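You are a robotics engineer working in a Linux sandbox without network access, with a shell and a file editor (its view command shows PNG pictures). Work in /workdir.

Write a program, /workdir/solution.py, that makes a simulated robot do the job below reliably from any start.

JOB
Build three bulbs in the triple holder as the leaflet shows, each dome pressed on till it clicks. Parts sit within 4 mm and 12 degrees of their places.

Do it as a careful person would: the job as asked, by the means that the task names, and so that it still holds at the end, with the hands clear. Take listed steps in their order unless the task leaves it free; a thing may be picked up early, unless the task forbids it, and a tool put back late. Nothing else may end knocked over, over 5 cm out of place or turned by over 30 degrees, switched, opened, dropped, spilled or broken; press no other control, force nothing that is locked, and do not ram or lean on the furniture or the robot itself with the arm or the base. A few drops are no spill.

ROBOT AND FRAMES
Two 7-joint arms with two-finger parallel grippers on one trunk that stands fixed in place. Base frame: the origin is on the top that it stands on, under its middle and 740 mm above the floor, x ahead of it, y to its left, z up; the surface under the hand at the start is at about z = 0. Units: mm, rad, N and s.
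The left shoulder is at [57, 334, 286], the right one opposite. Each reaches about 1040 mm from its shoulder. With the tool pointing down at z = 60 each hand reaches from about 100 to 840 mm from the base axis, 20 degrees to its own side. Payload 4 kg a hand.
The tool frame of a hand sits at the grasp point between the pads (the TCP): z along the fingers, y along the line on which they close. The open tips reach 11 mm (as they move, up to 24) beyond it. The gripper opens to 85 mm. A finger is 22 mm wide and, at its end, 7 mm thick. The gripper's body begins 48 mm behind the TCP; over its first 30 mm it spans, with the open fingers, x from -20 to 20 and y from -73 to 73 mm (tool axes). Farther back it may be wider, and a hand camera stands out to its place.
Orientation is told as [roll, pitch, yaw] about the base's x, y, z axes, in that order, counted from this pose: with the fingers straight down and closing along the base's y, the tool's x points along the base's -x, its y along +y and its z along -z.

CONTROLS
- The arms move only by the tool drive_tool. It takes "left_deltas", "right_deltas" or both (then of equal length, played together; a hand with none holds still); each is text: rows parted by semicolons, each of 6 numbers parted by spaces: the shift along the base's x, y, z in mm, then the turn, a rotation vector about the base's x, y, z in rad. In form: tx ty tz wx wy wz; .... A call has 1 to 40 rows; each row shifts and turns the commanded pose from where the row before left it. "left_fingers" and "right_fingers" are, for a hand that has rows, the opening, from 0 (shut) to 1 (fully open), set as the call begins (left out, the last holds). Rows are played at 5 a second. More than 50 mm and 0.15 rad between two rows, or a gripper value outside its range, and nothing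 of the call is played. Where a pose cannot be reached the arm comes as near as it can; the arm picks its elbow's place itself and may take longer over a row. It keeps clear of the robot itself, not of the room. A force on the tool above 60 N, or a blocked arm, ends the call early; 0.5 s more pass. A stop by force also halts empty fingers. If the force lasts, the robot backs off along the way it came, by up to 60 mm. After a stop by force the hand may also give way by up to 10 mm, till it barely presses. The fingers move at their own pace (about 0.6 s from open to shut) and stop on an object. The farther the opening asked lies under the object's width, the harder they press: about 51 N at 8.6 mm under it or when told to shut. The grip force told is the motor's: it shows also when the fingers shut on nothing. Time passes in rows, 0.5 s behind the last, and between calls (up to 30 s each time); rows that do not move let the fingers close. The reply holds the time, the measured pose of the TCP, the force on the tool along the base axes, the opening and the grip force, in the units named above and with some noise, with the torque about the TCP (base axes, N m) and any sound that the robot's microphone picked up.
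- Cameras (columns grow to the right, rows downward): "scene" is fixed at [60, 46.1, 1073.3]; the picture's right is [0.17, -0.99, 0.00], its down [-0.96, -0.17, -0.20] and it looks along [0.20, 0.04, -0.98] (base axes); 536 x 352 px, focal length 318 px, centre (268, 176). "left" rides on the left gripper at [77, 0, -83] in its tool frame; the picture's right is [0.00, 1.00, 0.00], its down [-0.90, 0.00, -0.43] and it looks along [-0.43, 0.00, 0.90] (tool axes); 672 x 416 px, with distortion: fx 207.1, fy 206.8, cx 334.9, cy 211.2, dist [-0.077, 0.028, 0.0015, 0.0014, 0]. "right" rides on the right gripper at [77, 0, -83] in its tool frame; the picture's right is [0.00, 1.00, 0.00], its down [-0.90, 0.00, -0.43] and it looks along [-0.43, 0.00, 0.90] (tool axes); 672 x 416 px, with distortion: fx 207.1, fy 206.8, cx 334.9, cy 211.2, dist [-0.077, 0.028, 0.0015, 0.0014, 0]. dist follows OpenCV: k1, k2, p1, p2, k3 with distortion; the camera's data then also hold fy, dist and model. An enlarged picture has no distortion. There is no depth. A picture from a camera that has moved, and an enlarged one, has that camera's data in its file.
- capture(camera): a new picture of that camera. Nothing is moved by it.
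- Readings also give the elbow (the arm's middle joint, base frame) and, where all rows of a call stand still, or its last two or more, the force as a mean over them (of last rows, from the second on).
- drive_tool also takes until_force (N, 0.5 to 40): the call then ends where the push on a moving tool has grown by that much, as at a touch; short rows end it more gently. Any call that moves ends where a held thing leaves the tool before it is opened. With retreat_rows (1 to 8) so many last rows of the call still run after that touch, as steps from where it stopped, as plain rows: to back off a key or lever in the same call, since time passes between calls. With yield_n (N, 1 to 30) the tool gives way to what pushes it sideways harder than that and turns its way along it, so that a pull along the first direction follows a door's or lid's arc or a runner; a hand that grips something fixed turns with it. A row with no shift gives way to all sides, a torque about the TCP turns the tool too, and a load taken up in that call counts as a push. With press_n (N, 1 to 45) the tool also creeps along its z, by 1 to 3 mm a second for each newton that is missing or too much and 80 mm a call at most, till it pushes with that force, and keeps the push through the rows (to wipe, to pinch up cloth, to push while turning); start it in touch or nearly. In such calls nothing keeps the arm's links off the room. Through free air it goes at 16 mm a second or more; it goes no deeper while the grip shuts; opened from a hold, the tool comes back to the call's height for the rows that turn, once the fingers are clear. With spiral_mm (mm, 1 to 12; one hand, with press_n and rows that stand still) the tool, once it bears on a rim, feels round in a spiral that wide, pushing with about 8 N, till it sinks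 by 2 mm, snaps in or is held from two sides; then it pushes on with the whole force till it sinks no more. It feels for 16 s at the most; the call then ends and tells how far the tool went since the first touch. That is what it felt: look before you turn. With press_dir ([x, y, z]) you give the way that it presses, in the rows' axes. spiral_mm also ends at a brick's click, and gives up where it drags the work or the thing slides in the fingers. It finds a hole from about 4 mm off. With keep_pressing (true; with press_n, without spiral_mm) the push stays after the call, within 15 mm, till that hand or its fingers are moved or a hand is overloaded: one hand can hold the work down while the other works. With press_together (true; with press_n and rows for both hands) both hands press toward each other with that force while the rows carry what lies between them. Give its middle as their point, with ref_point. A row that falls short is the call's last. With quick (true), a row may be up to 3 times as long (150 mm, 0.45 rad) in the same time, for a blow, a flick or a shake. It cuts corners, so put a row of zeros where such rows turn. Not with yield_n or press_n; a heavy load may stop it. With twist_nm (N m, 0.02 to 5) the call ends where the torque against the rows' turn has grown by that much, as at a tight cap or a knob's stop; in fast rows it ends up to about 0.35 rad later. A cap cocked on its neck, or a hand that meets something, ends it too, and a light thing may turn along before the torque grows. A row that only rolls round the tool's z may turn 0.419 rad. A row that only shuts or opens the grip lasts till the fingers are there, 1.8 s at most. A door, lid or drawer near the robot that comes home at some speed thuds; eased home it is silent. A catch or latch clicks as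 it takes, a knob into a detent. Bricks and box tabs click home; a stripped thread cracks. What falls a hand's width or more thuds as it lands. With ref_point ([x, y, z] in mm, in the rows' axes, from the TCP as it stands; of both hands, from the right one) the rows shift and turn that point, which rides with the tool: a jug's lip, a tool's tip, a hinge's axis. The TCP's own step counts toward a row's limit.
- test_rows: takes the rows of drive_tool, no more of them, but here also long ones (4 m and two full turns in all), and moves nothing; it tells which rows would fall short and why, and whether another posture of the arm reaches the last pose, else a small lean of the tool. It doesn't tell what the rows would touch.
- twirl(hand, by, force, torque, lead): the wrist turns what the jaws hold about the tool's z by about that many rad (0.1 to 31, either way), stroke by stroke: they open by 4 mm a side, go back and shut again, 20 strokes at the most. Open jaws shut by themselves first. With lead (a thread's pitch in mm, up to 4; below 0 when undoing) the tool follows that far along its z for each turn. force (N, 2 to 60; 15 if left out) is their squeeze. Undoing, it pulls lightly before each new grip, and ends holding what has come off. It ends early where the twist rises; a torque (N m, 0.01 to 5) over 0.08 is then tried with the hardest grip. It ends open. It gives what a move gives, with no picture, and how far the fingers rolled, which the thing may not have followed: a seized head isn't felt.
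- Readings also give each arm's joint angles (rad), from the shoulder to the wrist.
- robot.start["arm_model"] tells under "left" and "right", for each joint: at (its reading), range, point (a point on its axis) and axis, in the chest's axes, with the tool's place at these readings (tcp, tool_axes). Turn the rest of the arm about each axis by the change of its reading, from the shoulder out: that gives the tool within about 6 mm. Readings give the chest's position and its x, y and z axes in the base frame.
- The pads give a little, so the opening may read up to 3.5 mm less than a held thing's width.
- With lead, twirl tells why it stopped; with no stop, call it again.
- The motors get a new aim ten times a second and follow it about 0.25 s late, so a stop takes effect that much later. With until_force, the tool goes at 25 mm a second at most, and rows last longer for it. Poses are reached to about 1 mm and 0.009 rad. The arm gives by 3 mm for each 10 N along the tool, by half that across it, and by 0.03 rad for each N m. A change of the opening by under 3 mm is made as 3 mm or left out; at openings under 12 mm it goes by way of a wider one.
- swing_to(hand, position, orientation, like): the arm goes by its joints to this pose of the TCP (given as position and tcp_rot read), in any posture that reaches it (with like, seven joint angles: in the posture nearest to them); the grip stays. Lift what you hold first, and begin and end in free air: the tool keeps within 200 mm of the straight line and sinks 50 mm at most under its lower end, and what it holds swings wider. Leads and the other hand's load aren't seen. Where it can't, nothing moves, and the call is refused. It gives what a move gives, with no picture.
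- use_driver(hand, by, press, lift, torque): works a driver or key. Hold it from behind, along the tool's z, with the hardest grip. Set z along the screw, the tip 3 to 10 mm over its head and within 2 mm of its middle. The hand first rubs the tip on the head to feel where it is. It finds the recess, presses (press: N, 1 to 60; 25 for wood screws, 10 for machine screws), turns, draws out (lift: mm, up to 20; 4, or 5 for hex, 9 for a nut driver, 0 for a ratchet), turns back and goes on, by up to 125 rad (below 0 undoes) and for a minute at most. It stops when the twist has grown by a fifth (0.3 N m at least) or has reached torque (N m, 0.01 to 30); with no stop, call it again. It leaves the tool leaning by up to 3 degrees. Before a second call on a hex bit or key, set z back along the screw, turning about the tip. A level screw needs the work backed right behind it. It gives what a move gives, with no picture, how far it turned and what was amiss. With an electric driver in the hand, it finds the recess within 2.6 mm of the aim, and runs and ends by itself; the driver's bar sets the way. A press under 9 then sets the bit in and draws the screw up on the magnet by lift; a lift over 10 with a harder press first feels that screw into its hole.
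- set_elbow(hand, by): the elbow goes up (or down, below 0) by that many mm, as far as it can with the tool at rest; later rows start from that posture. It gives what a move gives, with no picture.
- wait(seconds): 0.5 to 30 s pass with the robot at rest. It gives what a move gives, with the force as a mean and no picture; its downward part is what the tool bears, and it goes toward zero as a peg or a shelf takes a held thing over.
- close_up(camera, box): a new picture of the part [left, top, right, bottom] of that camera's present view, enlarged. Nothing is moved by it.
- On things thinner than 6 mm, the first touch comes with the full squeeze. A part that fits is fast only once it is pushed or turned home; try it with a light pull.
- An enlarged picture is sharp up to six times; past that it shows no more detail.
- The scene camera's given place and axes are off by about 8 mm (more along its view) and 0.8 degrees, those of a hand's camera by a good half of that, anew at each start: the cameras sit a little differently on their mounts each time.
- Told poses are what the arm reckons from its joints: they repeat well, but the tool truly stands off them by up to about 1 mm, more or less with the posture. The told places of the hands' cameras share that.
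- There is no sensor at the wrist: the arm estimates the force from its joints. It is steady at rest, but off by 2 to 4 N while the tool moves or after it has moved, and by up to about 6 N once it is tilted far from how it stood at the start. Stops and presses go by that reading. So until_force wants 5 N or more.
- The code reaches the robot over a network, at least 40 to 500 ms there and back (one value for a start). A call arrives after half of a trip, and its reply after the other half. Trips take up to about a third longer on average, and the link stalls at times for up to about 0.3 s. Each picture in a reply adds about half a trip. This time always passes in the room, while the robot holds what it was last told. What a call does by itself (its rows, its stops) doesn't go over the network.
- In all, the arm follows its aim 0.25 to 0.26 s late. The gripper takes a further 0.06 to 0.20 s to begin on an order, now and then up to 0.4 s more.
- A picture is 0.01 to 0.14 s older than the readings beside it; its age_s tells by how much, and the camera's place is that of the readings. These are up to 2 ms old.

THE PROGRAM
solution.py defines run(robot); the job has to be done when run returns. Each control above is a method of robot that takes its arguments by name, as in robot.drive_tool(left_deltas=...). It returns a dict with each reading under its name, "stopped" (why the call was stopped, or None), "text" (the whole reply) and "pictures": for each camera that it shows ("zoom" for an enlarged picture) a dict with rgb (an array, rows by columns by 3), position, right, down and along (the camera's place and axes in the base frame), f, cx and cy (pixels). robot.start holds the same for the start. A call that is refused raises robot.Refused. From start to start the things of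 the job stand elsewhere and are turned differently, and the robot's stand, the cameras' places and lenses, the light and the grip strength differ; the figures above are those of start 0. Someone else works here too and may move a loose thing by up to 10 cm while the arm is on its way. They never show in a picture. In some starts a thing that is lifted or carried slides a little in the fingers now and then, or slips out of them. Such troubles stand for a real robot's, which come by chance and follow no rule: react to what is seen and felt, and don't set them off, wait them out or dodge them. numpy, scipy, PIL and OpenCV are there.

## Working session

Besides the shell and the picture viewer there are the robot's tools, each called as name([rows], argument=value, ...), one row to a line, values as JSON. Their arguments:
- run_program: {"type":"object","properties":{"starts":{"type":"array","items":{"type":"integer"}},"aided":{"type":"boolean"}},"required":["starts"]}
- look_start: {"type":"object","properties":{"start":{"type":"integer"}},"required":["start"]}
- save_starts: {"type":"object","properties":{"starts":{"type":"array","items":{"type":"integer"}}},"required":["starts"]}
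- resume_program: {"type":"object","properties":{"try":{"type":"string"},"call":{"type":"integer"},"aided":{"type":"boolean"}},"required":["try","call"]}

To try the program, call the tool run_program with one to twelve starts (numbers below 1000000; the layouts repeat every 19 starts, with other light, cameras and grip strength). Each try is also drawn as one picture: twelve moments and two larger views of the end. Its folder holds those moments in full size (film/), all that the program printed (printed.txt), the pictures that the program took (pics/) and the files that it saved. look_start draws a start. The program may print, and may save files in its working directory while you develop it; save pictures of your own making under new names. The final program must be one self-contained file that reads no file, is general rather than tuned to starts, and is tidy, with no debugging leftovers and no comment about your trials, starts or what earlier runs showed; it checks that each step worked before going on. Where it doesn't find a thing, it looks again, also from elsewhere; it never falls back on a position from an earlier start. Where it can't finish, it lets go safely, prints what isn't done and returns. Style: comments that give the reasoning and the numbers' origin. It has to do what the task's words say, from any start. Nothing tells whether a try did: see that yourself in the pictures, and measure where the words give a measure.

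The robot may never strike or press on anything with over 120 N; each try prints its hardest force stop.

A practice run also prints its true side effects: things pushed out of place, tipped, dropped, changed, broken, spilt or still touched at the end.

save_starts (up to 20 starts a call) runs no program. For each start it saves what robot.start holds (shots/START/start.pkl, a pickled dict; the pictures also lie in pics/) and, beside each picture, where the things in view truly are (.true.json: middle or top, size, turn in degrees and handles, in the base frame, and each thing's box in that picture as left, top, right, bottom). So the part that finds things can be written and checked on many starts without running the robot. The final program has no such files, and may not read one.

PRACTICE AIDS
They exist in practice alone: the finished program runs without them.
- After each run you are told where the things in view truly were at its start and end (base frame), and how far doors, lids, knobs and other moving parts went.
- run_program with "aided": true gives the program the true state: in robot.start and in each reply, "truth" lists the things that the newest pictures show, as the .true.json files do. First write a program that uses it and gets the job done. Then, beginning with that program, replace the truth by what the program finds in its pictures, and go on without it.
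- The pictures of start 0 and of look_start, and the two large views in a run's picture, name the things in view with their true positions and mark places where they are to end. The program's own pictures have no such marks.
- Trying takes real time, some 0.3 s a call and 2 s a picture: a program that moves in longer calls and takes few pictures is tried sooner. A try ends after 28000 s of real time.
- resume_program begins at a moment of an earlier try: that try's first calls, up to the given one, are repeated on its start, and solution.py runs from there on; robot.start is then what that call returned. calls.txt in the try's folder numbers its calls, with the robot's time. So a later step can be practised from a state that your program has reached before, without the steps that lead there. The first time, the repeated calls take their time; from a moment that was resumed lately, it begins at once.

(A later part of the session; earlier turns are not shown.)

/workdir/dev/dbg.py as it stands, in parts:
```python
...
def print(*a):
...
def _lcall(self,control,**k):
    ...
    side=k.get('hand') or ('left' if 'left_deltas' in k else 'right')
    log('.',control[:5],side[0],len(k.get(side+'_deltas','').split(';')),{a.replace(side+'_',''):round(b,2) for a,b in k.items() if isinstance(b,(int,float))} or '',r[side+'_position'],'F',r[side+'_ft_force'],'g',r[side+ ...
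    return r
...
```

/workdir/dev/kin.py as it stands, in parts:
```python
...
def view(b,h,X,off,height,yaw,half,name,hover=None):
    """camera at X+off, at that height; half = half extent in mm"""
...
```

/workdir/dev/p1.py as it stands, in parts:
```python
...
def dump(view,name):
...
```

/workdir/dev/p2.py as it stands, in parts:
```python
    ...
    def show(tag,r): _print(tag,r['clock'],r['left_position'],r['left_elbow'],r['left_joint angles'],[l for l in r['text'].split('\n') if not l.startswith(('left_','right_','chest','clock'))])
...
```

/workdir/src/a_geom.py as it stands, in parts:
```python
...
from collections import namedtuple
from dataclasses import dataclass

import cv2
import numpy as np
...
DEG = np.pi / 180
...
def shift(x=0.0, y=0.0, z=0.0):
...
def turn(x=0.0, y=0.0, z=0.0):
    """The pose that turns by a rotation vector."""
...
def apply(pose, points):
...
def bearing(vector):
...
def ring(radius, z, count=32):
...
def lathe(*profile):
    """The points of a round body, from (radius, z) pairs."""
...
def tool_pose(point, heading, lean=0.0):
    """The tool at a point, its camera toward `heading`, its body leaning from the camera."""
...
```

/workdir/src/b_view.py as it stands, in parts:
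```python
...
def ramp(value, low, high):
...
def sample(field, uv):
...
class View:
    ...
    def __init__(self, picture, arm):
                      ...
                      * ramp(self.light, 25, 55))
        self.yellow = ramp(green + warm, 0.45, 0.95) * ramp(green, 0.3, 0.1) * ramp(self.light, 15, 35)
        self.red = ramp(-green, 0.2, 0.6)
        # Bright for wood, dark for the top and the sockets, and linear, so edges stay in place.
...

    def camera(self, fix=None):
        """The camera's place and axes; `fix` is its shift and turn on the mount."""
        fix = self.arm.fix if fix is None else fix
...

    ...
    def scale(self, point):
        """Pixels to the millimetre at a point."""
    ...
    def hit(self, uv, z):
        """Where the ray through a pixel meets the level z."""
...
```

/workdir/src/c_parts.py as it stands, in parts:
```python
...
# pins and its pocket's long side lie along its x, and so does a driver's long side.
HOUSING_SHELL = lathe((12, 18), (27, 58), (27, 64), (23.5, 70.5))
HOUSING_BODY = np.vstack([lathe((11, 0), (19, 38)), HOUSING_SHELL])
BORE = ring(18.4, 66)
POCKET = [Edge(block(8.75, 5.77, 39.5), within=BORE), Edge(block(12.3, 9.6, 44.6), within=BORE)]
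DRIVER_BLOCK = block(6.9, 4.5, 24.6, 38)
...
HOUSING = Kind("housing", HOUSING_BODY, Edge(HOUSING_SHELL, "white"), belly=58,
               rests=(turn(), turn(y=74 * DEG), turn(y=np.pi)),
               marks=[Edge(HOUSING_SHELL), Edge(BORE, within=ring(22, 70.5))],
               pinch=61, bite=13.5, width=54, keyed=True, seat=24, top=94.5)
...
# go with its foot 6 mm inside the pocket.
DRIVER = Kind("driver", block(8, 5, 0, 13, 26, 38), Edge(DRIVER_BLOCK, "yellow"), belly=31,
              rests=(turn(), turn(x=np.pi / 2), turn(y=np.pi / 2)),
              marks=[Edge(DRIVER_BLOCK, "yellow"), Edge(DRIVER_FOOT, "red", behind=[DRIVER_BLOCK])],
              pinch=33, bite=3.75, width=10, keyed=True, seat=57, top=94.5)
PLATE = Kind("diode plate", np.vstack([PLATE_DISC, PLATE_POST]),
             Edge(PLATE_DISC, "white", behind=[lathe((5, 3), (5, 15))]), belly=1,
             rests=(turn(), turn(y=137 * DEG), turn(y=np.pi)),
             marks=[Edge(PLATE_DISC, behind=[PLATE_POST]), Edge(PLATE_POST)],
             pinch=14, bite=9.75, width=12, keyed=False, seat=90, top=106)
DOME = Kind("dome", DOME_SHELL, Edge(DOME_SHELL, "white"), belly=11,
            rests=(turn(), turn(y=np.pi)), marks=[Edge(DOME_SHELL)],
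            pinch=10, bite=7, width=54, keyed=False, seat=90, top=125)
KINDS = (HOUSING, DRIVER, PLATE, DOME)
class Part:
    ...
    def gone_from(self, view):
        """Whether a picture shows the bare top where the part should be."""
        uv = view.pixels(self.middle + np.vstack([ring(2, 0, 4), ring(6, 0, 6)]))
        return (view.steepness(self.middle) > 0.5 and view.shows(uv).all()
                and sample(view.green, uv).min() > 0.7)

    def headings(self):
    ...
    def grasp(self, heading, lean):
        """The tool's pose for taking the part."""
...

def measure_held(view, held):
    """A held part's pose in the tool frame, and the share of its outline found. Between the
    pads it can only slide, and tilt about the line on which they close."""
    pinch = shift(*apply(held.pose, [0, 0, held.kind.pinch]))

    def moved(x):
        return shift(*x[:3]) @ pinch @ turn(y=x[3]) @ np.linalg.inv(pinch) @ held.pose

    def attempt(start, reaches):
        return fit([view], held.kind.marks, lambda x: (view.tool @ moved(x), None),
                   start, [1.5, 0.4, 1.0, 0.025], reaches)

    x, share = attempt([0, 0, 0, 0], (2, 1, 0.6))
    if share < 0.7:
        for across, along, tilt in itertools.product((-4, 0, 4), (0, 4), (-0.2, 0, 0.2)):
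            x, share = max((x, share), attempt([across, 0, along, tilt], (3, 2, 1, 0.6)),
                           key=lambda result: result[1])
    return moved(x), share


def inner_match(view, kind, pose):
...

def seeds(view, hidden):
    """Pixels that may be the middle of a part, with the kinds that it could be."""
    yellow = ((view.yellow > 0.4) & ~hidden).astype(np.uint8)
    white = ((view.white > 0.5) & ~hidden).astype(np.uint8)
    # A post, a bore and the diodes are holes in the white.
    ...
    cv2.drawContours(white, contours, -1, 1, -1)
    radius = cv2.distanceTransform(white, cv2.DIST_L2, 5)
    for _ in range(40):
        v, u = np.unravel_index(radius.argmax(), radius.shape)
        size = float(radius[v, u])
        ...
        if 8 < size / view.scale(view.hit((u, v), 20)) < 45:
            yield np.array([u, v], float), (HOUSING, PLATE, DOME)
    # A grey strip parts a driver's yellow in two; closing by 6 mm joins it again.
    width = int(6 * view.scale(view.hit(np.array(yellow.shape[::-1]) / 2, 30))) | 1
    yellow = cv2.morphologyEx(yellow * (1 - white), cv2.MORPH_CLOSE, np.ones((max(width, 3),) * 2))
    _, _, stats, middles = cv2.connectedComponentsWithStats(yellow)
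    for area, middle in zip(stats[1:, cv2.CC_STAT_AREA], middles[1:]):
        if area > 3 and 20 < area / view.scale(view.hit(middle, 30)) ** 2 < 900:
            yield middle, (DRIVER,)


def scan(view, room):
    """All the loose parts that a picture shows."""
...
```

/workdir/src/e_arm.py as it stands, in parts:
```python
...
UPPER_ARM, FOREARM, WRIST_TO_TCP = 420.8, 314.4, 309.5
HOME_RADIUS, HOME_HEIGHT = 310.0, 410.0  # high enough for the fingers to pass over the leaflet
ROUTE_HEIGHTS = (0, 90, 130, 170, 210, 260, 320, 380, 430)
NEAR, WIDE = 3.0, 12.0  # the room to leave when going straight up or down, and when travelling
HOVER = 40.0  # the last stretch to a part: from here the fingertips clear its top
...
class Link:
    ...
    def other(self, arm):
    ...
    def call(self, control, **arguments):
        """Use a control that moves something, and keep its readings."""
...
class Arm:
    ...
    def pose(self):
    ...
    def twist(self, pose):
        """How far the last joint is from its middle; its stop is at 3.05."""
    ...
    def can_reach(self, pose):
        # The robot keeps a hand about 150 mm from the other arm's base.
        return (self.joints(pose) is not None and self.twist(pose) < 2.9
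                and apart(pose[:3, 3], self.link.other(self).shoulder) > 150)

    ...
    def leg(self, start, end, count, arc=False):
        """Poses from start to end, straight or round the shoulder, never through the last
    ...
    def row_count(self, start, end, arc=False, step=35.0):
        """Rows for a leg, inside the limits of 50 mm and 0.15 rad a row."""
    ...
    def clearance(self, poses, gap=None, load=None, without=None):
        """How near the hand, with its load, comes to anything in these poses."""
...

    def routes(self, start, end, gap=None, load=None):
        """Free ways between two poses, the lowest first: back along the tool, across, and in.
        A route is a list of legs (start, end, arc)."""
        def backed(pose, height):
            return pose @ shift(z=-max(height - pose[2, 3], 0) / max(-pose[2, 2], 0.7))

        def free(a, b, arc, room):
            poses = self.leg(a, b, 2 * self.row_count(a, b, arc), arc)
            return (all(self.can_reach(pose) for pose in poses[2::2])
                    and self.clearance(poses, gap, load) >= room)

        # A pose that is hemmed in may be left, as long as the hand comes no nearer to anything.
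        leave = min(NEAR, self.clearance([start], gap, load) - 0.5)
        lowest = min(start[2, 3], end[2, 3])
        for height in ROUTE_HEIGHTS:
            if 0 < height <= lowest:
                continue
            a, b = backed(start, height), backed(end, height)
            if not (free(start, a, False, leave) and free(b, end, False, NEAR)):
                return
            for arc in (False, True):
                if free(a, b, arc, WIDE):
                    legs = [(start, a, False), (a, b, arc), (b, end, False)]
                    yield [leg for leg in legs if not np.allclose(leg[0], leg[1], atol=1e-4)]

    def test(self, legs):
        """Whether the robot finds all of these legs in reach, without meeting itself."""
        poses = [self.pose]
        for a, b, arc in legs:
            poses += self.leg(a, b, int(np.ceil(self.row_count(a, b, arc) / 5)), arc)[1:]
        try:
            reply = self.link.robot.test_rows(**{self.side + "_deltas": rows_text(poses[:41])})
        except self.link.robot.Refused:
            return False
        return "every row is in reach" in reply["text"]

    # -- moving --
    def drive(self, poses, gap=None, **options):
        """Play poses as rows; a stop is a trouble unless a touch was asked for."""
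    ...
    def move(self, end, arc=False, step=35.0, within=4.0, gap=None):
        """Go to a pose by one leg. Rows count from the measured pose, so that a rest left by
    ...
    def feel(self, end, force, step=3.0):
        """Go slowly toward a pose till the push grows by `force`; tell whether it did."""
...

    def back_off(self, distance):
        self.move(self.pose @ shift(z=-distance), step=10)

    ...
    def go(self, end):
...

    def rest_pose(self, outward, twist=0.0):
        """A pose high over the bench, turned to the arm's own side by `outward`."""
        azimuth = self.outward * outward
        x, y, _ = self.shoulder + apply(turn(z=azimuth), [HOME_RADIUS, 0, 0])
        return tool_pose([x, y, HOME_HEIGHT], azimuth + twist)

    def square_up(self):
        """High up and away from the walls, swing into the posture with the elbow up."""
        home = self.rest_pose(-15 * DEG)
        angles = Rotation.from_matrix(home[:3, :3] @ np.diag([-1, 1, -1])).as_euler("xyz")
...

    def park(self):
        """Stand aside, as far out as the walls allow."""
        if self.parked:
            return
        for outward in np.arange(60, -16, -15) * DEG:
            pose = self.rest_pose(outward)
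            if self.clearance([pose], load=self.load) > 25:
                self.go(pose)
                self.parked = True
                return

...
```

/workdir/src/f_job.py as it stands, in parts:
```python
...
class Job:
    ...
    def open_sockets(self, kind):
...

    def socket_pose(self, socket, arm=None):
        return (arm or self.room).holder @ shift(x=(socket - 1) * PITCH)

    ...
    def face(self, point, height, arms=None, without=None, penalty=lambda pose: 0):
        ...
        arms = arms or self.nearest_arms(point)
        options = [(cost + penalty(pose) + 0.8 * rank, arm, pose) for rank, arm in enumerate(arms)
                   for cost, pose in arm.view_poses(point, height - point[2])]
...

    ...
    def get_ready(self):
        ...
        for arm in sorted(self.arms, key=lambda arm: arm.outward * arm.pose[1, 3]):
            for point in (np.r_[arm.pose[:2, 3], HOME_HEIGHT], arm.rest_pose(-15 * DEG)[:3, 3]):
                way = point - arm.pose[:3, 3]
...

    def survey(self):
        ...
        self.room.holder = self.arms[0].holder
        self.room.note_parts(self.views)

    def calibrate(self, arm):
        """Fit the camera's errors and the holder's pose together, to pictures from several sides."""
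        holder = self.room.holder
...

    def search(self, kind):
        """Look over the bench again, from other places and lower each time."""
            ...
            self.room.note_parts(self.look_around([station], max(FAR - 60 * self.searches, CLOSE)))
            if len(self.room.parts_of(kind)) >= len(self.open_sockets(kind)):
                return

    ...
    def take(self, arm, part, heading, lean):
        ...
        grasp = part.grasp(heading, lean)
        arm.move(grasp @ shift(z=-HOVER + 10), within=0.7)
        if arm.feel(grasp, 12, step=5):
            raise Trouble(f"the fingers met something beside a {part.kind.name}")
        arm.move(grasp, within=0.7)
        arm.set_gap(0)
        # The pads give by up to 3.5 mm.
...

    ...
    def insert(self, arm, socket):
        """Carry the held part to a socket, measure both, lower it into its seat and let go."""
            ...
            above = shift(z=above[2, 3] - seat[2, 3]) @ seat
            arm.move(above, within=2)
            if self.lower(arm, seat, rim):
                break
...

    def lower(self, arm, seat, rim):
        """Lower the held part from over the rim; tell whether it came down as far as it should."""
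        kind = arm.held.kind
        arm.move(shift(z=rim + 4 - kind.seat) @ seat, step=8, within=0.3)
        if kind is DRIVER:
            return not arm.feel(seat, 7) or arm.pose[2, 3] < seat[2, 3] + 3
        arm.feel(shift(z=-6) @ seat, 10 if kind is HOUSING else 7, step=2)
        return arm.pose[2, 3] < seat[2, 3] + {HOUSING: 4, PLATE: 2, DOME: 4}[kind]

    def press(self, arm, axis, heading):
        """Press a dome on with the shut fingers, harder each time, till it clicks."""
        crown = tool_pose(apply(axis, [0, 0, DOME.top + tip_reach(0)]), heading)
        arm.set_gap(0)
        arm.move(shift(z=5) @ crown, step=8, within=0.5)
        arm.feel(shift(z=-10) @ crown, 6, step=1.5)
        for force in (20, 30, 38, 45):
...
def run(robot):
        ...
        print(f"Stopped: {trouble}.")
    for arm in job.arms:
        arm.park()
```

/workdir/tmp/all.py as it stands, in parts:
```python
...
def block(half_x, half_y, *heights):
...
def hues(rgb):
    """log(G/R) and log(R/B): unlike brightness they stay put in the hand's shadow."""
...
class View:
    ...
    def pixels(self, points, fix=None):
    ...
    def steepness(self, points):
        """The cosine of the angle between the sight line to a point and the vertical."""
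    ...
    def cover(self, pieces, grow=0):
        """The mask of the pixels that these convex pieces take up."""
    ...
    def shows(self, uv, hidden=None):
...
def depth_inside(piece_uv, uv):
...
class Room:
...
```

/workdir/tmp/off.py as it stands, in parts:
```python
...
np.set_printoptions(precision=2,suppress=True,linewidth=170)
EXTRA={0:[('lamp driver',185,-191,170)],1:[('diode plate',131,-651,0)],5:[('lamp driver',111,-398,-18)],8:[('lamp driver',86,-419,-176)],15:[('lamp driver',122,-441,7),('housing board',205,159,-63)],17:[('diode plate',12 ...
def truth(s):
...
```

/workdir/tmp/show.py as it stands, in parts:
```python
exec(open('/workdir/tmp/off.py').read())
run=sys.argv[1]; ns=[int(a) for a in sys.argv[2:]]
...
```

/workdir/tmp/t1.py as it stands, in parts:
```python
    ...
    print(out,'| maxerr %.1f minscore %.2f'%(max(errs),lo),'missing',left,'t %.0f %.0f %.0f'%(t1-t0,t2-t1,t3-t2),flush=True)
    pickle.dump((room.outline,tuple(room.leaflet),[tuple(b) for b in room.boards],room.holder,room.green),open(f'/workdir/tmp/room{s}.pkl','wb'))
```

View /workdir/tmp/m.png

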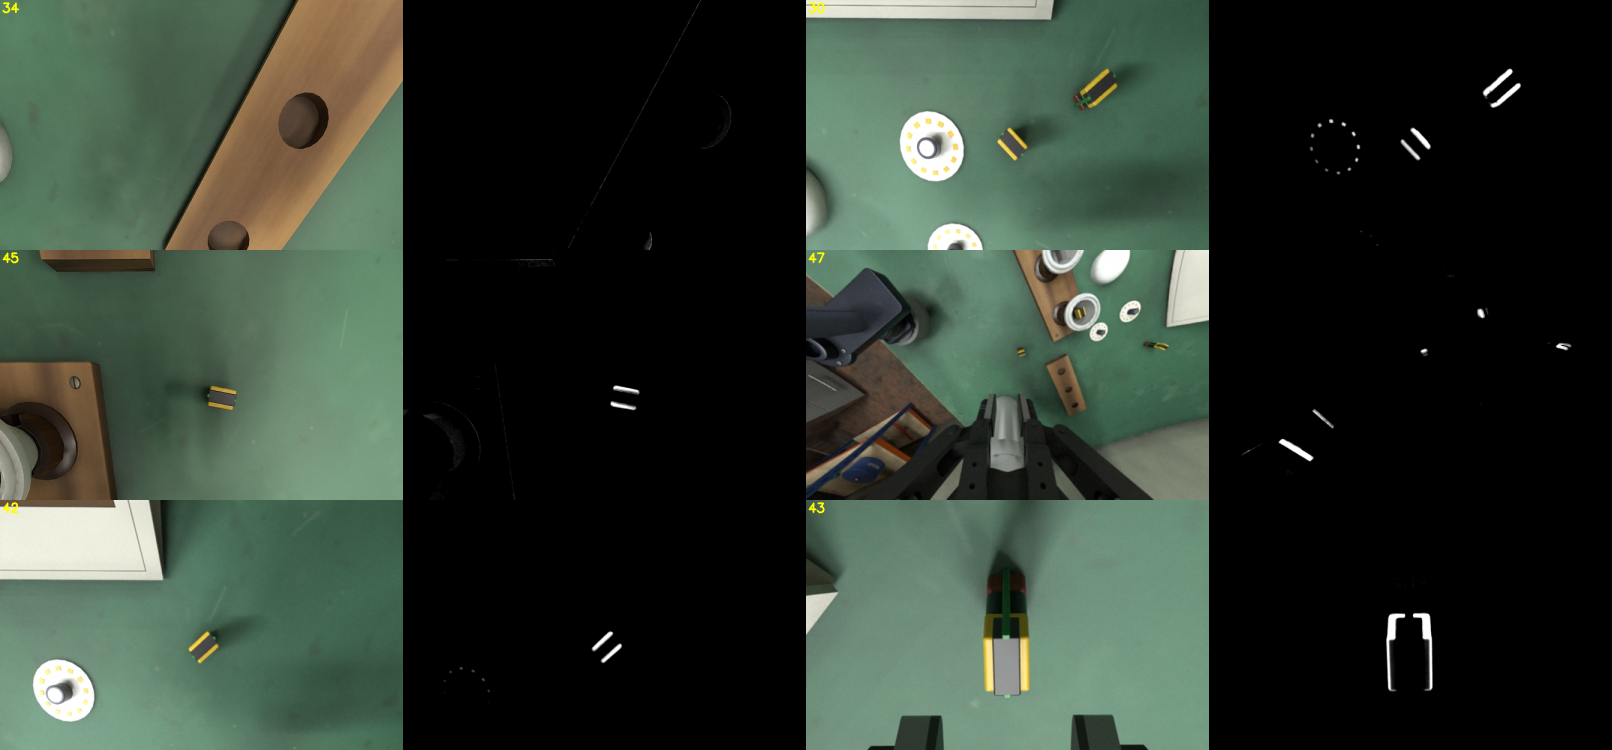

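```bash
cd /workdir; cat > tmp/a.py <<'EOF'
exec(open('/workdir/tmp/off.py').read())
real=[];false=[]
for s in range(19):
    room,Vs=survey(s); o,l,b,h,g=pickle.load(open(f'tmp/room{s}.pkl','rb')); room.leaflet=Solid(*l); room.boards=[Solid(*x) for x in b]; room.holder=h
    T=truth(s)
    for v in Vs:
        sm=cv2.GaussianBlur(v.rgb,(0,0),0.7); hue=hues(sm)-v.arm.cast
        for t in T:
            if t[0]=='lamp driver':
                P=np.array([t[1],t[2],31.]); uv=v.pixels(P[None])[0]
                if v.steepness(P)>.7 and v.shows(uv[None])[0]:
                    u,w=uv.round().astype(int); H=hue[max(w-7,0):w+8,max(u-7,0):u+8].reshape(-1,2); L=v.light[max(w-7,0):w+8,max(u-7,0):u+8].ravel()
                    k=np.argsort(-(H[:,1]+H[:,0]))[3]; real.append([*H[k],L[k],np.median(L),s])
        for bd in room.boards:
            m=v.cover([solid_points(bd)],grow=1)&~v.robot&~v.cover([solid_points(room.leaflet)],grow=4)
            m&=~v.cover([np.array([t[1],t[2],0])+block(30,30,0,40) for t in T if t[0] in('lamp driver','diode plate')])
            if v.steepness(np.array([bd.x,bd.y,0]))>.55 and m.sum()>50:
                H=hue[m];L=v.light[m]; k=np.argsort(-(H[:,1]+H[:,0]))[:40:4]; false+=[[*H[i],L[i],0,s] for i in k]
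real=np.array(real);false=np.array(false); pickle.dump((real,false),open('tmp/yl.pkl','wb'))
im=np.full((600,1500,3),255,np.uint8)
for A,c in((false,(0,0,255)),(real,(0,150,0))):
    for g,w,l,_,s in A:
        cv2.circle(im,(int(400+g*500),int(590-w*350)),2,c,-1); cv2.circle(im,(int(800+l*4),int(590-(w+g)*350)),2,c,-1)
for g in(-.6,-.4,-.2,0,.2): cv2.putText(im,str(g),(int(400+g*500),595),0,.5,(0,0,0))
for w in(.2,.4,.6,.8,1,1.2,1.4): cv2.putText(im,str(w),(5,int(590-w*350)),0,.5,(0,0,0));cv2.putText(im,str(w),(760,int(590-w*350)),0,.5,(0,0,0))
for l in(25,50,75,100,125,150): cv2.putText(im,str(l),(800+l*4,595),0,.5,(0,0,0))
cv2.imwrite('tmp/m.png',im)
EOF
python tmp/a.py
```

```text
(no output)
```

View /workdir/tmp/m.png

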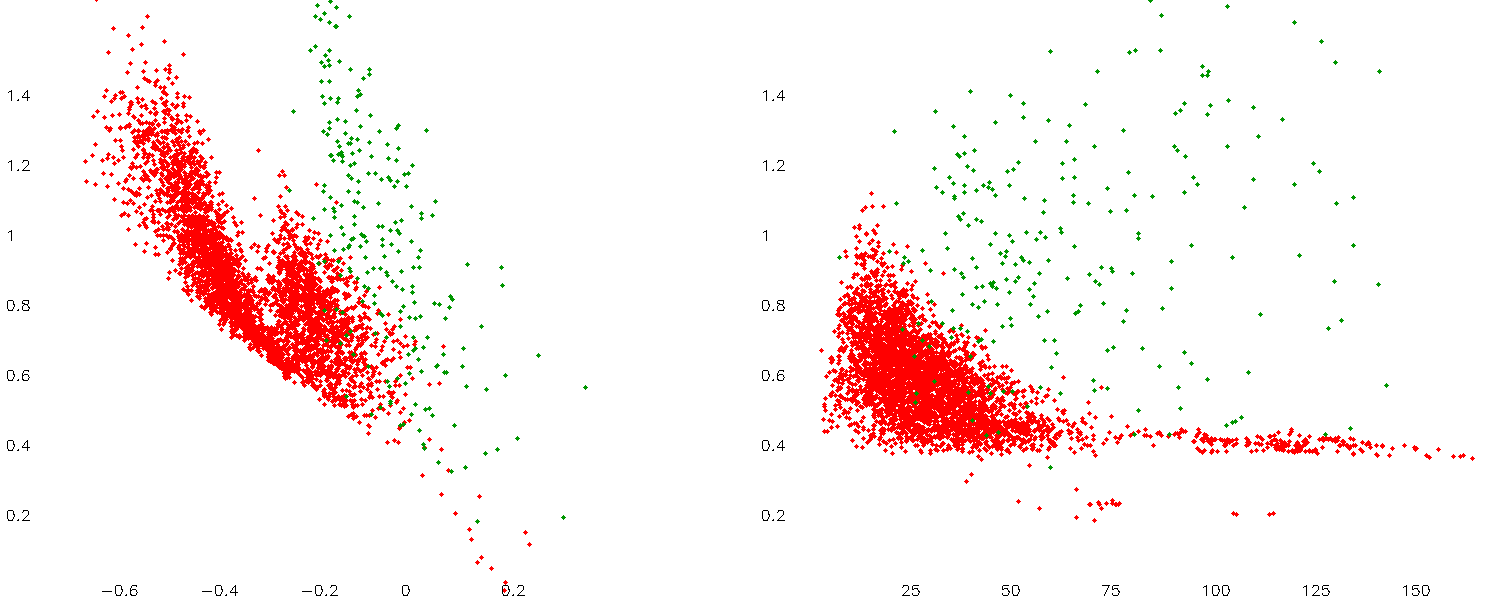

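```bash
cd /workdir; cat > tmp/ed.py <<'EOF'
import sys
def edit(path,*pairs):
    p='/workdir/src/'+path; s=open(p).read()
    for a,b in zip(pairs[::2],pairs[1::2]):
        if s.count(a)!=1: print('!! no unique match',s.count(a),path,repr(a[:70])); continue
        s=s.replace(a,b)
    open(p,'w').write(s)
def replace_def(path,name,new):
    """replace a def (function or method) by name, up to the next line at the same or lower indent"""
    p='/workdir/src/'+path; L=open(p).read().split('\n')
    i=[k for k,l in enumerate(L) if l.strip().startswith(f'def {name}(')]
    assert len(i)==1,(name,i); i=i[0]; ind=len(L[i])-len(L[i].lstrip()); j=i+1
    while j<len(L) and (not L[j].strip() or len(L[j])-len(L[j].lstrip())>ind): j+=1
    while not L[j-1].strip(): j-=1
    L[i:j]=new.strip('\n').split('\n') if new.strip() else []
    open(p,'w').write('\n'.join(L))
EOF
python - <<'EOF'
import sys; sys.path.insert(0,'/workdir/tmp')
from ed import *
edit('a_geom.py',"from dataclasses import dataclass\n","from dataclasses import dataclass\nfrom functools import cached_property\n")
edit('b_view.py','''        self.yellow = ramp(green + warm, 0.45, 0.95) * ramp(green, 0.3, 0.1) * ramp(self.light, 15, 35)
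''','''        # Wood in deep shadow is as warm as yellow is, so the darker a pixel, the more it must show.
        self.yellow = ramp(green + warm - 9 / (self.light + 1), 0.3, 0.65) * ramp(green, 0.3, 0.15)
''','''    def camera(self, fix=None):
''','''    @cached_property
    def cheeks(self):
        """The yellow, closed over the grey core that parts a driver's two cheeks."""
        middle = self.hit(np.array(self.light.shape[::-1]) / 2, 30)
        width = max(int(9 * self.scale(middle)) | 1, 3)
        return cv2.morphologyEx(self.yellow.astype(np.float32), cv2.MORPH_CLOSE, np.ones((width, width)))

    def camera(self, fix=None):
''')
edit('c_parts.py','Edge(DRIVER_BLOCK, "yellow"), belly','Edge(DRIVER_BLOCK, "cheeks"), belly',
'marks=[Edge(DRIVER_BLOCK, "yellow")','marks=[Edge(DRIVER_BLOCK, "cheeks")',
'''HOUSING_SHELL = lathe((12, 18), (27, 58), (27, 64), (23.5, 70.5))
HOUSING_BODY = np.vstack([lathe((11, 0), (19, 38)), HOUSING_SHELL])
''','''HOUSING_CAP = lathe((11, 0), (11, 18))
HOUSING_RIM = lathe((27, 60), (27, 64), (23.3, 70.3))
HOUSING_SHELL = np.vstack([ring(11.5, 18), HOUSING_RIM])
HOUSING_BODY = np.vstack([lathe((11, 0), (19, 38)), HOUSING_SHELL])
''',
'marks=[Edge(HOUSING_SHELL), Edge(BORE, within=ring(22, 70.5))]','marks=[Edge(HOUSING_RIM), Edge(BORE, within=ring(22, 70.3)),\n                      Edge(HOUSING_CAP, behind=[HOUSING_SHELL])]',
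'''def seeds(view, hidden):
    """Pixels that may be the middle of a part, with the kinds that it could be."""
    yellow = ((view.yellow > 0.4) & ~hidden).astype(np.uint8)
''','''def seeds(view, room, hidden):
    """Pixels that may be the middle of a part, with the kinds that it could be."""
''','''    # A grey strip parts a driver's yellow in two; closing by 6 mm joins it again.
    width = int(6 * view.scale(view.hit(np.array(yellow.shape[::-1]) / 2, 30))) | 1
    yellow = cv2.morphologyEx(yellow * (1 - white), cv2.MORPH_CLOSE, np.ones((max(width, 3),) * 2))
    _, _, stats, middles = cv2.connectedComponentsWithStats(yellow)
    for area, middle in zip(stats[1:, cv2.CC_STAT_AREA], middles[1:]):
        if area > 3 and 20 < area / view.scale(view.hit(middle, 30)) ** 2 < 900:
''','''    # A faint yellow will do on the green, but not on wood.
    wooden = view.cover([solid_points(board) for board in room.boards], grow=3)
    yellow = (view.cheeks > np.where(wooden, 0.85, 0.25)) & ~hidden & (white == 0)
    _, _, stats, middles = cv2.connectedComponentsWithStats(yellow.astype(np.uint8))
    for area, middle in zip(stats[1:, cv2.CC_STAT_AREA], middles[1:]):
        if area > 3 and 30 < area / view.scale(view.hit(middle, 30)) ** 2 < 900:
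''','seeds(view, hidden):\n        place','seeds(view, room, hidden):\n        place',
'''        """Whether a picture shows the bare top where the part should be."""
        uv = view.pixels(self.middle + np.vstack([ring(2, 0, 4), ring(6, 0, 6)]))
        return (view.steepness(self.middle) > 0.5 and view.shows(uv).all()
                and sample(view.green, uv).min() > 0.7)
''','''        """Whether a picture shows the bare top where the part should be, or shows its place so
        well that it would be found there anew."""
        steepness = view.steepness(self.middle)
        if steepness > 0.95 and view.scale(self.middle) > 2 and view.shows(view.pixels(self.points)).all():
            return True
        uv = view.pixels(self.middle + np.vstack([ring(2, 0, 4), ring(6, 0, 6)]))
        return steepness > 0.5 and view.shows(uv).all() and sample(view.green, uv).min() > 0.7
''')
replace_def('c_parts.py','measure_held','''
def measure_held(view, held):
    """A held part's pose in the tool frame, and the share of its outline found. Between the
    pads it can only slide, and tilt about the line on which they close."""
    pinch = shift(*apply(held.pose, [0, 0, held.kind.pinch]))

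    def moved(x):
        return shift(*x[:3]) @ pinch @ turn(y=x[3]) @ np.linalg.inv(pinch) @ held.pose

    def attempt(start, spread, reaches):
        return fit([view], held.kind.marks, lambda x: (view.tool @ moved(x), None), start, spread, reaches)

    # One picture tells depth and tilt badly: they stay as they were taken while that fits.
    x, share = attempt([0, 0, 0, 0], [1, 1, 0.1, 0.002], (2, 1, 0.6))
    if share < 0.75 or abs(x[0]) > 1.5:
        x, share = max((attempt([across, 0, along, tilt], [2, 1, 2, 0.05], (3, 2, 1, 0.6))
                        for across, along, tilt in itertools.product((0, -4, 4), (0, 4), (0, -0.2, 0.2))),
                       key=lambda result: result[1] - 0.01 * np.abs(result[0] * [1, 1, 1, 20]).sum())
    return moved(x), share
''')

edit('e_arm.py','HOME_RADIUS, HOME_HEIGHT = 310.0, 410.0  # high enough for the fingers to pass over the leaflet','HOME_HEIGHT = 410.0  # the fingers pass over the leaflet',
'self.twist(pose) < 2.9','self.twist(pose) < 2.65',
'''    def rest_pose(self, outward, twist=0.0):
        """A pose high over the bench, turned to the arm's own side by `outward`."""
        azimuth = self.outward * outward
        x, y, _ = self.shoulder + apply(turn(z=azimuth), [HOME_RADIUS, 0, 0])
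        return tool_pose([x, y, HOME_HEIGHT], azimuth + twist)
''','''    def rest_pose(self, outward=-10 * DEG, radius=400.0):
        """A pose high over the bench, turned to the arm's own side by `outward`."""
        azimuth = self.outward * outward
        x, y, _ = self.shoulder + apply(turn(z=azimuth), [radius, 0, 0])
        return tool_pose([x, y, HOME_HEIGHT], azimuth)
''','home = self.rest_pose(-15 * DEG)','home = self.rest_pose()',
'''            pose = self.rest_pose(outward)
''','''            pose = self.rest_pose(outward, 310)
''','''        if self.parked:
            return
''','''        if self.parked:
            return
        # With the upper arm upright, the first and the third joint can wind up against each other.
        if abs(self.read("joint angles")[2]) > 1.6 and self.held is None:
            self.go(self.rest_pose())
            self.square_up()
''')
replace_def('e_arm.py','follow','''
    def raise_elbow(self):
        """The arm lets its elbow drift down sideways, toward the walls; bring it back up."""
        joints = self.joints(self.pose)
        if joints is not None:
            sag = self.shoulder[2] + UPPER_ARM * np.cos(joints[1]) - self.read("elbow")[2]
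            if sag > 18:
                self.link.call("set_elbow", hand=self.side, by=float(sag))

    def follow(self, legs):
        for start, end, arc in legs:
            stops = self.leg(start, end, -(-self.row_count(start, end, arc) // 14), arc)
            for stop in stops[1:]:
                self.move(stop, arc)
                if self.pose[2, 3] > 100:
                    self.raise_elbow()
''')
replace_def('e_arm.py','routes','''
    def routes(self, start, end, gap=None, load=None):
        """Free ways between two poses, the lowest first: back along the tool, across, and in.
        A route is a list of legs (start, end, arc)."""
        def backed(pose, height):
            return pose @ shift(z=-max(height - pose[2, 3], 0) / max(-pose[2, 2], 0.7))

        def free(a, b, arc, room):
            poses = self.leg(a, b, 2 * self.row_count(a, b, arc), arc)
            return (all(self.can_reach(pose) for pose in poses[2::2])
                    and self.clearance(poses, gap, load) >= room)

        def crossings(a, b, detour):
            if not detour:
                return [[(a, b, False)], [(a, b, True)]]
            # The hand can turn and lean in the open, ahead of its own base.
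            hub = self.rest_pose(-25 * DEG, 340)
            c, d = (shift(*hub[:2, 3] - pose[:2, 3]) @ pose for pose in (a, b))
            return [[(a, c, False), (c, b, False)], [(a, d, False), (d, b, False)],
                    [(a, c, False), (c, d, False), (d, b, False)]]

        # A pose that is hemmed in may be left, as long as the hand comes no nearer to anything.
        least = min(NEAR, self.clearance([start], gap, load) - 0.5)
        lowest = min(start[2, 3], end[2, 3])
        for room, detour in ((WIDE, False), (WIDE, True), (least, False), (least, True)):
            for height in ROUTE_HEIGHTS:
                if 0 < height <= lowest or (height < 170 and room < WIDE):
                    continue
                a, b = backed(start, height), backed(end, height)
                if not (free(start, a, False, least) and free(b, end, False, NEAR)):
                    break
                for across in crossings(a, b, detour):
                    if all(free(*leg, room) for leg in across):
                        legs = [(start, a, False)] + across + [(b, end, False)]
                        yield [leg for leg in legs if not np.allclose(leg[0], leg[1], atol=1e-4)]
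''')
edit('f_job.py','arm.rest_pose(-15 * DEG)[:3, 3]','arm.rest_pose()[:3, 3]',
'''        arm.move(grasp @ shift(z=-HOVER + 10), within=0.7)
''','',
'''        arm.move(grasp, within=0.7)
''','''        if np.linalg.norm(arm.pose[:3, 3] - grasp[:3, 3]) > 1.5:
            arm.move(grasp, within=1.2)
''',
'''        self.room.note_parts(self.views)
''','''        self.room.note_parts(self.views)
        if any(len(self.room.parts_of(kind)) < 3 for kind in KINDS):
            self.search(*KINDS)
''',
'def search(self, kind):','def search(self, *kinds):',
'''            if len(self.room.parts_of(kind)) >= len(self.open_sockets(kind)):
''','''            if all(len(self.room.parts_of(kind)) >= self.wanted(kind) for kind in kinds):
''','''    def socket_pose(self''','''    def wanted(self, kind):
        return sum(count <= KINDS.index(kind) for count in self.filled)

    def socket_pose(self''',
'''cost + penalty(pose) + 0.8 * rank, arm''','''cost + penalty(pose) + 0.5 * rank + 0.3 * arm.parked, arm''',
'''            arm.move(above, within=2)
''','''            arm.move(above)
''',
'''        arm.move(shift(z=5) @ crown, step=8, within=0.5)
''','''        arm.sink(shift(z=4) @ crown)
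''',
'''    for arm in job.arms:
        arm.park()
''','''    for arm in job.arms:
        try:
            arm.park()
        except Trouble as trouble:
            print(f"The {arm.side} hand stays where it is: {trouble}.")
''')
replace_def('f_job.py','lower','''
    def lower(self, arm, seat, rim):
        """Lower the held part from over the rim; tell whether it came down as far as it should."""
        kind = arm.held.kind
        arm.sink(shift(z=rim + 2.5 - kind.seat) @ seat)
        if kind is DRIVER:
            return not arm.feel(seat, 7) or arm.pose[2, 3] < seat[2, 3] + 3
        # A socket's chamfer pushes a housing sideways, with 7 N for each mm that it is off.
        arm.feel(shift(z=-6) @ seat, 18 if kind is HOUSING else 7, step=2)
        return arm.pose[2, 3] < seat[2, 3] + {HOUSING: 4, PLATE: 2, DOME: 4}[kind]
''')
edit('e_arm.py','''    def back_off(self''','''    def sink(self, end):
        """Come down on a pose in three stages. The joints stick by up to a millimetre; each stage
        makes up for what the last one left, without turning them back."""
        height = self.pose[2, 3] - end[2, 3]
        for rest in (min(height / 2, 8), min(height / 4, 4), 0):
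            start, stop = self.pose, shift(z=rest) @ end
            self.drive(self.leg(start, stop, self.row_count(start, stop, step=8)))

    def back_off(self''')
EOF
sed -i "s/len(k.get(side+'_deltas','').split(';'))/len(k.get(side+'_deltas','').split(';'))/; s/'q3',r\[side+'_joint angles'\]\[2\]/'q3',r[side+'_joint angles'][2],'ez',round(r[side+'_elbow'][2])/" dev/dbg.py; ./build.sh
cat > tmp/a.py <<'EOF'
exec(open('/workdir/tmp/off.py').read())
for n in (34,30,45,47,42,43,31,48,51):
    v=V('015',n)
    print(n,[(p.kind.name,p.middle,round(np.degrees(bearing(p.pose[:2,0]))),p.pose[2,2].round(2),round(p.score,2)) for p in scan(v,v.room)])
Vs=[V('015',n) for n in range(9)]; fx={'left':V('015',17).arm.fix,'right':V('015',30).arm.fix}; room=V('015',17).room; room.parts=[]
for v in Vs: v.arm.fix=fx[v.arm.side]
room.note_parts(Vs); print([(p.kind.name,p.middle.round(),round(p.trust,2)) for p in room.parts]); print(room.leaflet)
for n in (19,23,27,32):
    v=V('015',n); print(v.arm.held.pose[:3,3],measure_held(v,v.arm.held))
EOF
python tmp/a.py
```

```text
34 []
30 [('diode plate', array([ 437.35, -235.83,    1.  ]), 0, np.float64(1.0), np.float64(0.71)), ('driver', array([ 465.55, -334.55,   31.  ]), 132, np.float64(1.0), np.float64(0.62)), ('driver', array([ 439.55, -289.03,   31.  ]), 45, np.float64(1.0), np.float64(0.38)), ('driver', array([ 439.36, -288.84,   31.  ]), -136, np.float64(1.0), np.float64(0.42))]
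45 [('driver', array([ 186.84, -193.5 ,   31.  ]), 80, np.float64(1.0), np.float64(0.34)), ('driver', array([ 183.13, -188.76,   31.  ]), 78, np.float64(1.0), np.float64(0.33))]
47 [('dome', array([ 405.35, -130.32,   11.  ]), 0, np.float64(1.0), np.float64(0.7)), ('diode plate', array([ 438.25, -237.62,    1.  ]), 0, np.float64(1.0), np.float64(0.79)), ('diode plate', array([ 366.43, -246.84,    1.  ]), 0, np.float64(1.0), np.float64(0.79)), ('driver', array([ 465.61, -334.97,   31.  ]), 0, np.float64(1.0), 0.6), ('driver', array([ 184.47, -190.88,   31.  ]), 0, np.float64(1.0), 0.6)]
42 [('diode plate', array([ 436.95, -235.58,    1.  ]), 0, np.float64(1.0), np.float64(0.57)), ('driver', array([ 465.48, -334.46,   31.  ]), 130, np.float64(1.0), np.float64(0.53)), ('driver', array([ 465.4 , -334.58,   31.  ]), 128, np.float64(1.0), np.float64(0.51))]
43 [('driver', array([ 465.23, -334.33,   31.  ]), 134, np.float64(1.0), np.float64(0.49))]
31 [('driver', array([ 438.67, -289.63,   31.  ]), 40, np.float64(1.0), np.float64(0.45))]
48 [('driver', array([ 187.05, -193.96,   31.  ]), 79, np.float64(1.0), np.float64(0.34)), ('driver', array([ 183.1 , -189.19,   31.  ]), 79, np.float64(1.0), np.float64(0.34))]
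51 [('driver', array([ 185.08, -191.56,   31.  ]), -9, np.float64(1.0), np.float64(0.68)), ('driver', array([ 183.17, -189.08,   31.  ]), 79, np.float64(1.0), np.float64(0.33))]
[('housing', array([522., 176.,  58.]), np.float64(0.65)), ('dome', array([438., 333.,  11.]), np.float64(0.61)), ('housing', array([440.,  63.,  58.]), np.float64(0.61)), ('diode plate', array([448., -45.,   1.]), np.float64(0.57)), ('housing', array([137.,  11.,  58.]), np.float64(0.56)), ('dome', array([427., 138.,  11.]), np.float64(0.53)), ('dome', array([ 404., -131.,   11.]), np.float64(0.46)), ('diode plate', array([ 366., -246.,    1.]), np.float64(0.46)), ('driver', array([ 439., -289.,   31.]), np.float64(0.46)), ('driver', array([ 466., -335.,   31.]), np.float64(0.42)), ('diode plate', array([ 436., -239.,    1.]), np.float64(0.38)), ('driver', array([ 189., -190.,   31.]), np.float64(0.3))]
Solid(x=np.float64(600.0), y=np.float64(-100.0), yaw=np.float64(-1.5882496193148399), a=210.0, b=96.5, margin=5, top=270.0, bottom=0, taper=0.3574074074074074)
[-1.07  0.   68.99] (array([[-0.5 , -0.87,  0.01, -1.87],
       [-0.87,  0.5 , -0.  , -0.37],
       [-0.  , -0.01, -1.  , 68.99],
       [ 0.  ,  0.  ,  0.  ,  1.  ]]), np.float64(0.8257575757575758))
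[ 0.15 -0.18 67.8 ] (array([[-0.5 , -0.86, -0.  , -0.59],
       [-0.86,  0.5 ,  0.  , -0.61],
       [-0.  ,  0.  , -1.  , 67.76],
       [ 0.  ,  0.  ,  0.  ,  1.  ]]), np.float64(0.813953488372093))
[-0.01 -0.24 68.2 ] (array([[-0.86, -0.51,  0.  ,  0.32],
       [-0.51,  0.86,  0.  , -1.22],
       [-0.  ,  0.  , -1.  , 68.17],
       [ 0.  ,  0.  ,  0.  ,  1.  ]]), np.float64(0.7727272727272727))
[-0.1   0.16 54.2 ] (array([[ 1.  , -0.  ,  0.01, -1.69],
       [-0.  , -1.  , -0.  , -0.22],
       [ 0.01,  0.  , -1.  , 57.49],
       [ 0.  ,  0.  ,  0.  ,  1.  ]]), np.float64(0.6438356164383562))
```

```bash
cd /workdir; python - <<'EOF'
import sys; sys.path.insert(0,'/workdir/tmp')
from ed import *
replace_def('b_view.py','cheeks','''
    def cheeks(self):
        """The yellow, filled in over the grey core that parts a driver's two cheeks."""
        middle = self.hit(np.array(self.light.shape[::-1]) / 2, 30)
        width = max(int(9 * self.scale(middle)) | 1, 3)
        joined = cv2.morphologyEx((self.yellow > 0.3).astype(np.uint8), cv2.MORPH_CLOSE, np.ones((width, width)))
        filled = np.zeros(joined.shape, np.float32)
        for contour in cv2.findContours(joined, cv2.RETR_EXTERNAL, cv2.CHAIN_APPROX_SIMPLE)[0]:
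            left, top, across, down = cv2.boundingRect(contour)
            if max(across, down) < 4 * width:
                peak = self.yellow[top:top + down, left:left + across].max()
                cv2.fillConvexPoly(filled, cv2.convexHull(contour), float(peak))
        return filled
''')
edit('c_parts.py','''    radius = cv2.distanceTransform(white, cv2.DIST_L2, 5)
''','''    radius = cv2.distanceTransform(white, cv2.DIST_L2, 5)
    taken = np.zeros_like(white)
''','''            yield np.array([u, v], float), (HOUSING, PLATE, DOME)
''','''            cv2.circle(taken, (int(u), int(v)), int(1.3 * size) + 1, 1, -1)
            yield np.array([u, v], float), (HOUSING, PLATE, DOME)
''','''    # A faint yellow will do on the green, but not on wood.
''','''    # A faint yellow will do on the green, but not on wood; yellow within white is a plate's diodes.
''','& ~hidden & (white == 0)','& ~hidden & (taken & white == 0)')
EOF
cat > tmp/a.py <<'EOF'
exec(open('/workdir/tmp/off.py').read())
ims=[]
for n in (30,45,42,43,31,48,51):
    v=V('015',n); P=scan(v,v.room)
    print(n,[(p.kind.name,p.middle,round(np.degrees(bearing(p.pose[:2,0]))),p.pose[2,2].round(2),round(p.score,2)) for p in P])
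    if n in(43,31,30,45):
        p=[p for p in P if p.kind is DRIVER][0]; sc=3 if n in(43,31) else 8
        im=cv2.resize(bgr(v),None,fx=sc,fy=sc,interpolation=cv2.INTER_CUBIC); marks(v,DRIVER.marks,p.pose,im,sc)
        u,w=((v.pixels(apply(p.pose,[[0,0,20]]))[0]+.5)*sc).astype(int); ims.append(im[max(w-450,0):w+450,u-200:u+200])
tile(ims,4)
EOF
python tmp/a.py
```

```text
30 [('diode plate', array([ 437.35, -235.83,    1.  ]), 0, np.float64(1.0), np.float64(0.71)), ('driver', array([ 465.61, -334.65,   31.  ]), 133, np.float64(1.0), np.float64(0.63)), ('driver', array([ 439.33, -288.8 ,   31.  ]), 43, np.float64(1.0), np.float64(0.53))]
45 [('driver', array([ 184.82, -191.26,   31.  ]), 168, np.float64(1.0), np.float64(0.59))]
42 [('diode plate', array([ 436.95, -235.58,    1.  ]), 0, np.float64(1.0), np.float64(0.57)), ('driver', array([ 465.44, -334.58,   31.  ]), -53, np.float64(1.0), np.float64(0.55))]
43 [('driver', array([ 465.3 , -334.38,   31.  ]), 133, np.float64(1.0), np.float64(0.51))]
31 [('driver', array([ 438.72, -289.56,   31.  ]), 40, np.float64(1.0), np.float64(0.45))]
48 [('driver', array([ 184.96, -191.66,   31.  ]), 167, np.float64(1.0), np.float64(0.56))]
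51 [('driver', array([ 185.05, -191.49,   31.  ]), -8, np.float64(1.0), np.float64(0.54))]
```

View /workdir/tmp/m.png

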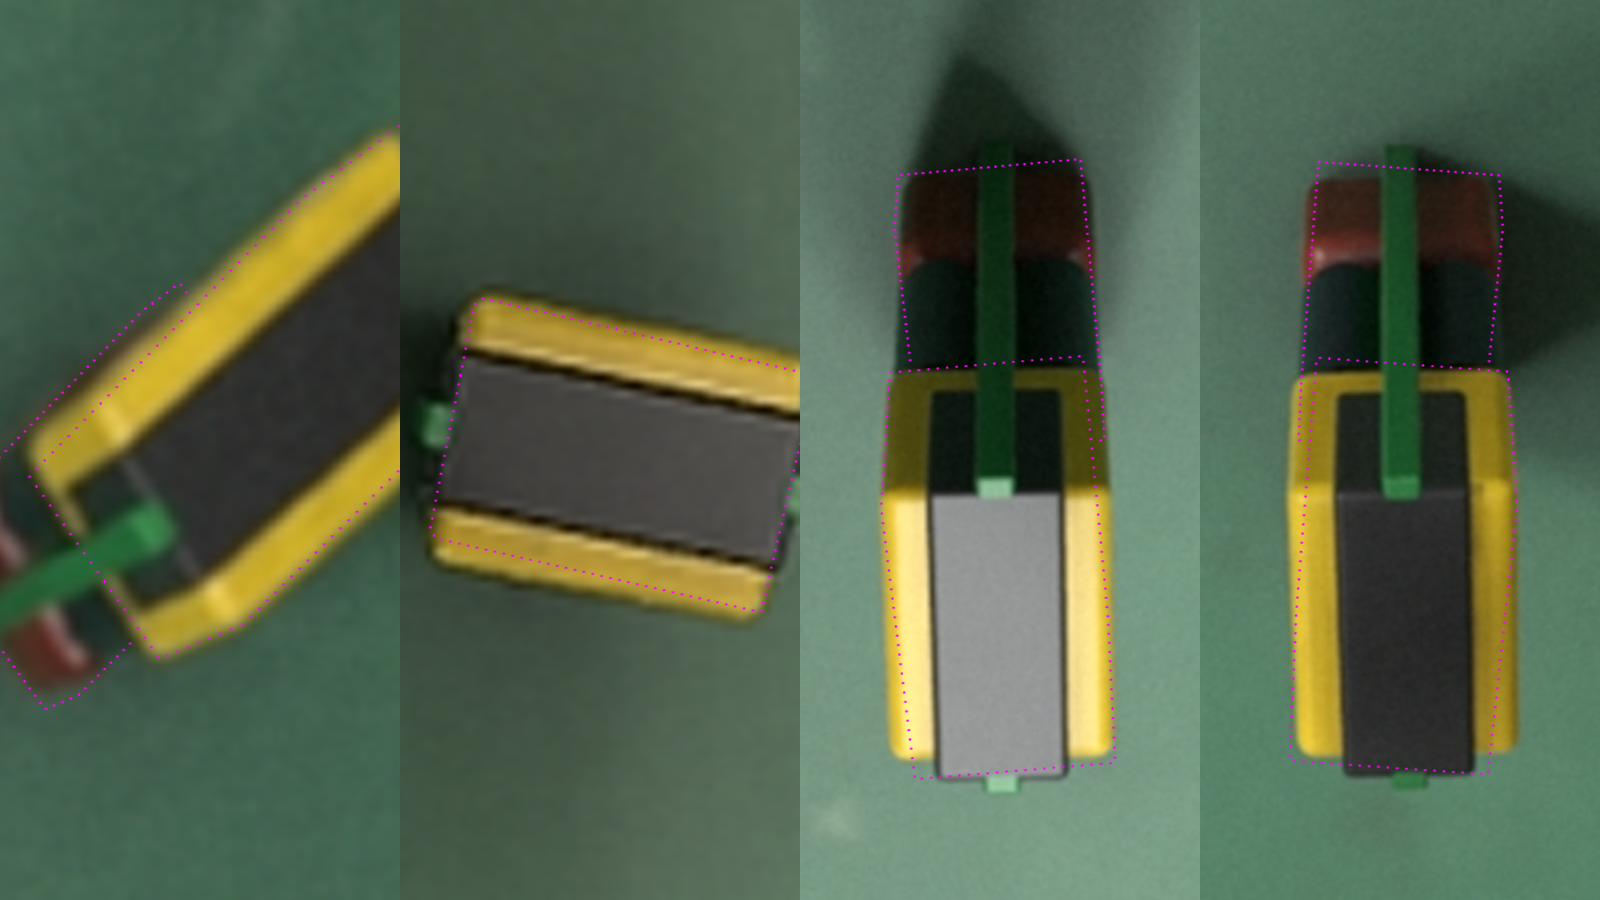

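```bash
cd /workdir; cat > tmp/shape.py <<'EOF'
from scipy.optimize import least_squares
def fit_shape(items,make,s0,free=(1,1,0,0),reaches=(1.5,1,.7,.5),zprior=0.5):
    """items: (view,pose,hidden); make(s)->edges; per-item x,y,z,yaw"""
    s=np.array(s0,float); X=np.zeros((len(items),4))
    def P(k,x): v,pose,_=items[k]; return shift(*x[:3])@pose@turn(z=x[3])
    for reach in reaches:
        obs=[]
        for k,(v,pose,hid) in enumerate(items):
            pr=lambda p:v.pixels(apply(P(k,X[k]),p))
            for j,e in enumerate(make(s)):
                pts,N=trace(e,pr,96); uv=pr(pts); ok=v.shows(uv,hid)
                if ok.sum()<3: continue
                uv,N=uv[ok],N[ok]; sc=v.scale(apply(pose,pts.mean(0))); o,f=find_steps(v,e,uv,N,max(1.5,reach*sc))
                obs.append((k,j,(uv+o[:,None]*N)[f],sc))
        def res(z):
            E=make(z[:len(s)]); Y=z[len(s):].reshape(-1,4); r=[]
            for k,j,uv,sc in obs: r.append(depth_inside(items[k][0].pixels(apply(P(k,Y[k]),E[j].points)),uv)/sc)
            return np.r_[np.concatenate(r),Y[:,2]/zprior*.3,Y[:,3]*(0.01 if free[3] else 100),(z[:len(s)]-s0)*.05]
        o=least_squares(res,np.r_[s,X.ravel()],loss='cauchy',f_scale=max(.15,reach/4),max_nfev=12); s=o.x[:len(s)]; X=o.x[len(s):].reshape(-1,4)
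    print('shape',s,'mad',np.median(np.abs(o.fun)).round(3)); return s,X
EOF
cat > tmp/a.py <<'EOF'
exec(open('/workdir/tmp/off.py').read()); exec(open('/workdir/tmp/shape.py').read())
items=[]
for n in (30,45,42,43,31,48,51):
    v=V('015',n)
    items+=[(v,p.pose,None) for p in scan(v,v.room) if p.kind is DRIVER]
def make(s):
    B=block(s[0],s[1],s[2],s[3]); return [Edge(B,'cheeks'),Edge(block(s[4],s[5],s[6],7),'red',behind=[B])]
s,X=fit_shape(items,make,[6.7,4.9,25,37.5,6.3,4.8,1],free=(1,1,1,1)); print(X)
print([round(np.degrees(bearing(p[:2,0])+x[3])) for (v,p,_),x in zip(items,X)])
EOF
python tmp/a.py
```

```text
shape [ 7.13  5.11 21.67 33.34  5.89  4.91 -4.6 ] mad 0.049
[[ 0.38 -0.81  0.13 -0.07]
 [ 0.1  -0.25  4.27  0.03]
 [-0.22  0.2  -0.16  0.04]
 [-0.04  0.    1.63  0.04]
 [-1.18  1.64 -0.14 -0.08]
 [-1.3  -1.51  0.03  0.1 ]
 [ 0.01 -0.01  0.01  0.05]
 [-0.04  0.07  0.01 -0.05]]
[129, 45, 170, -51, 129, 46, 170, -10]
```

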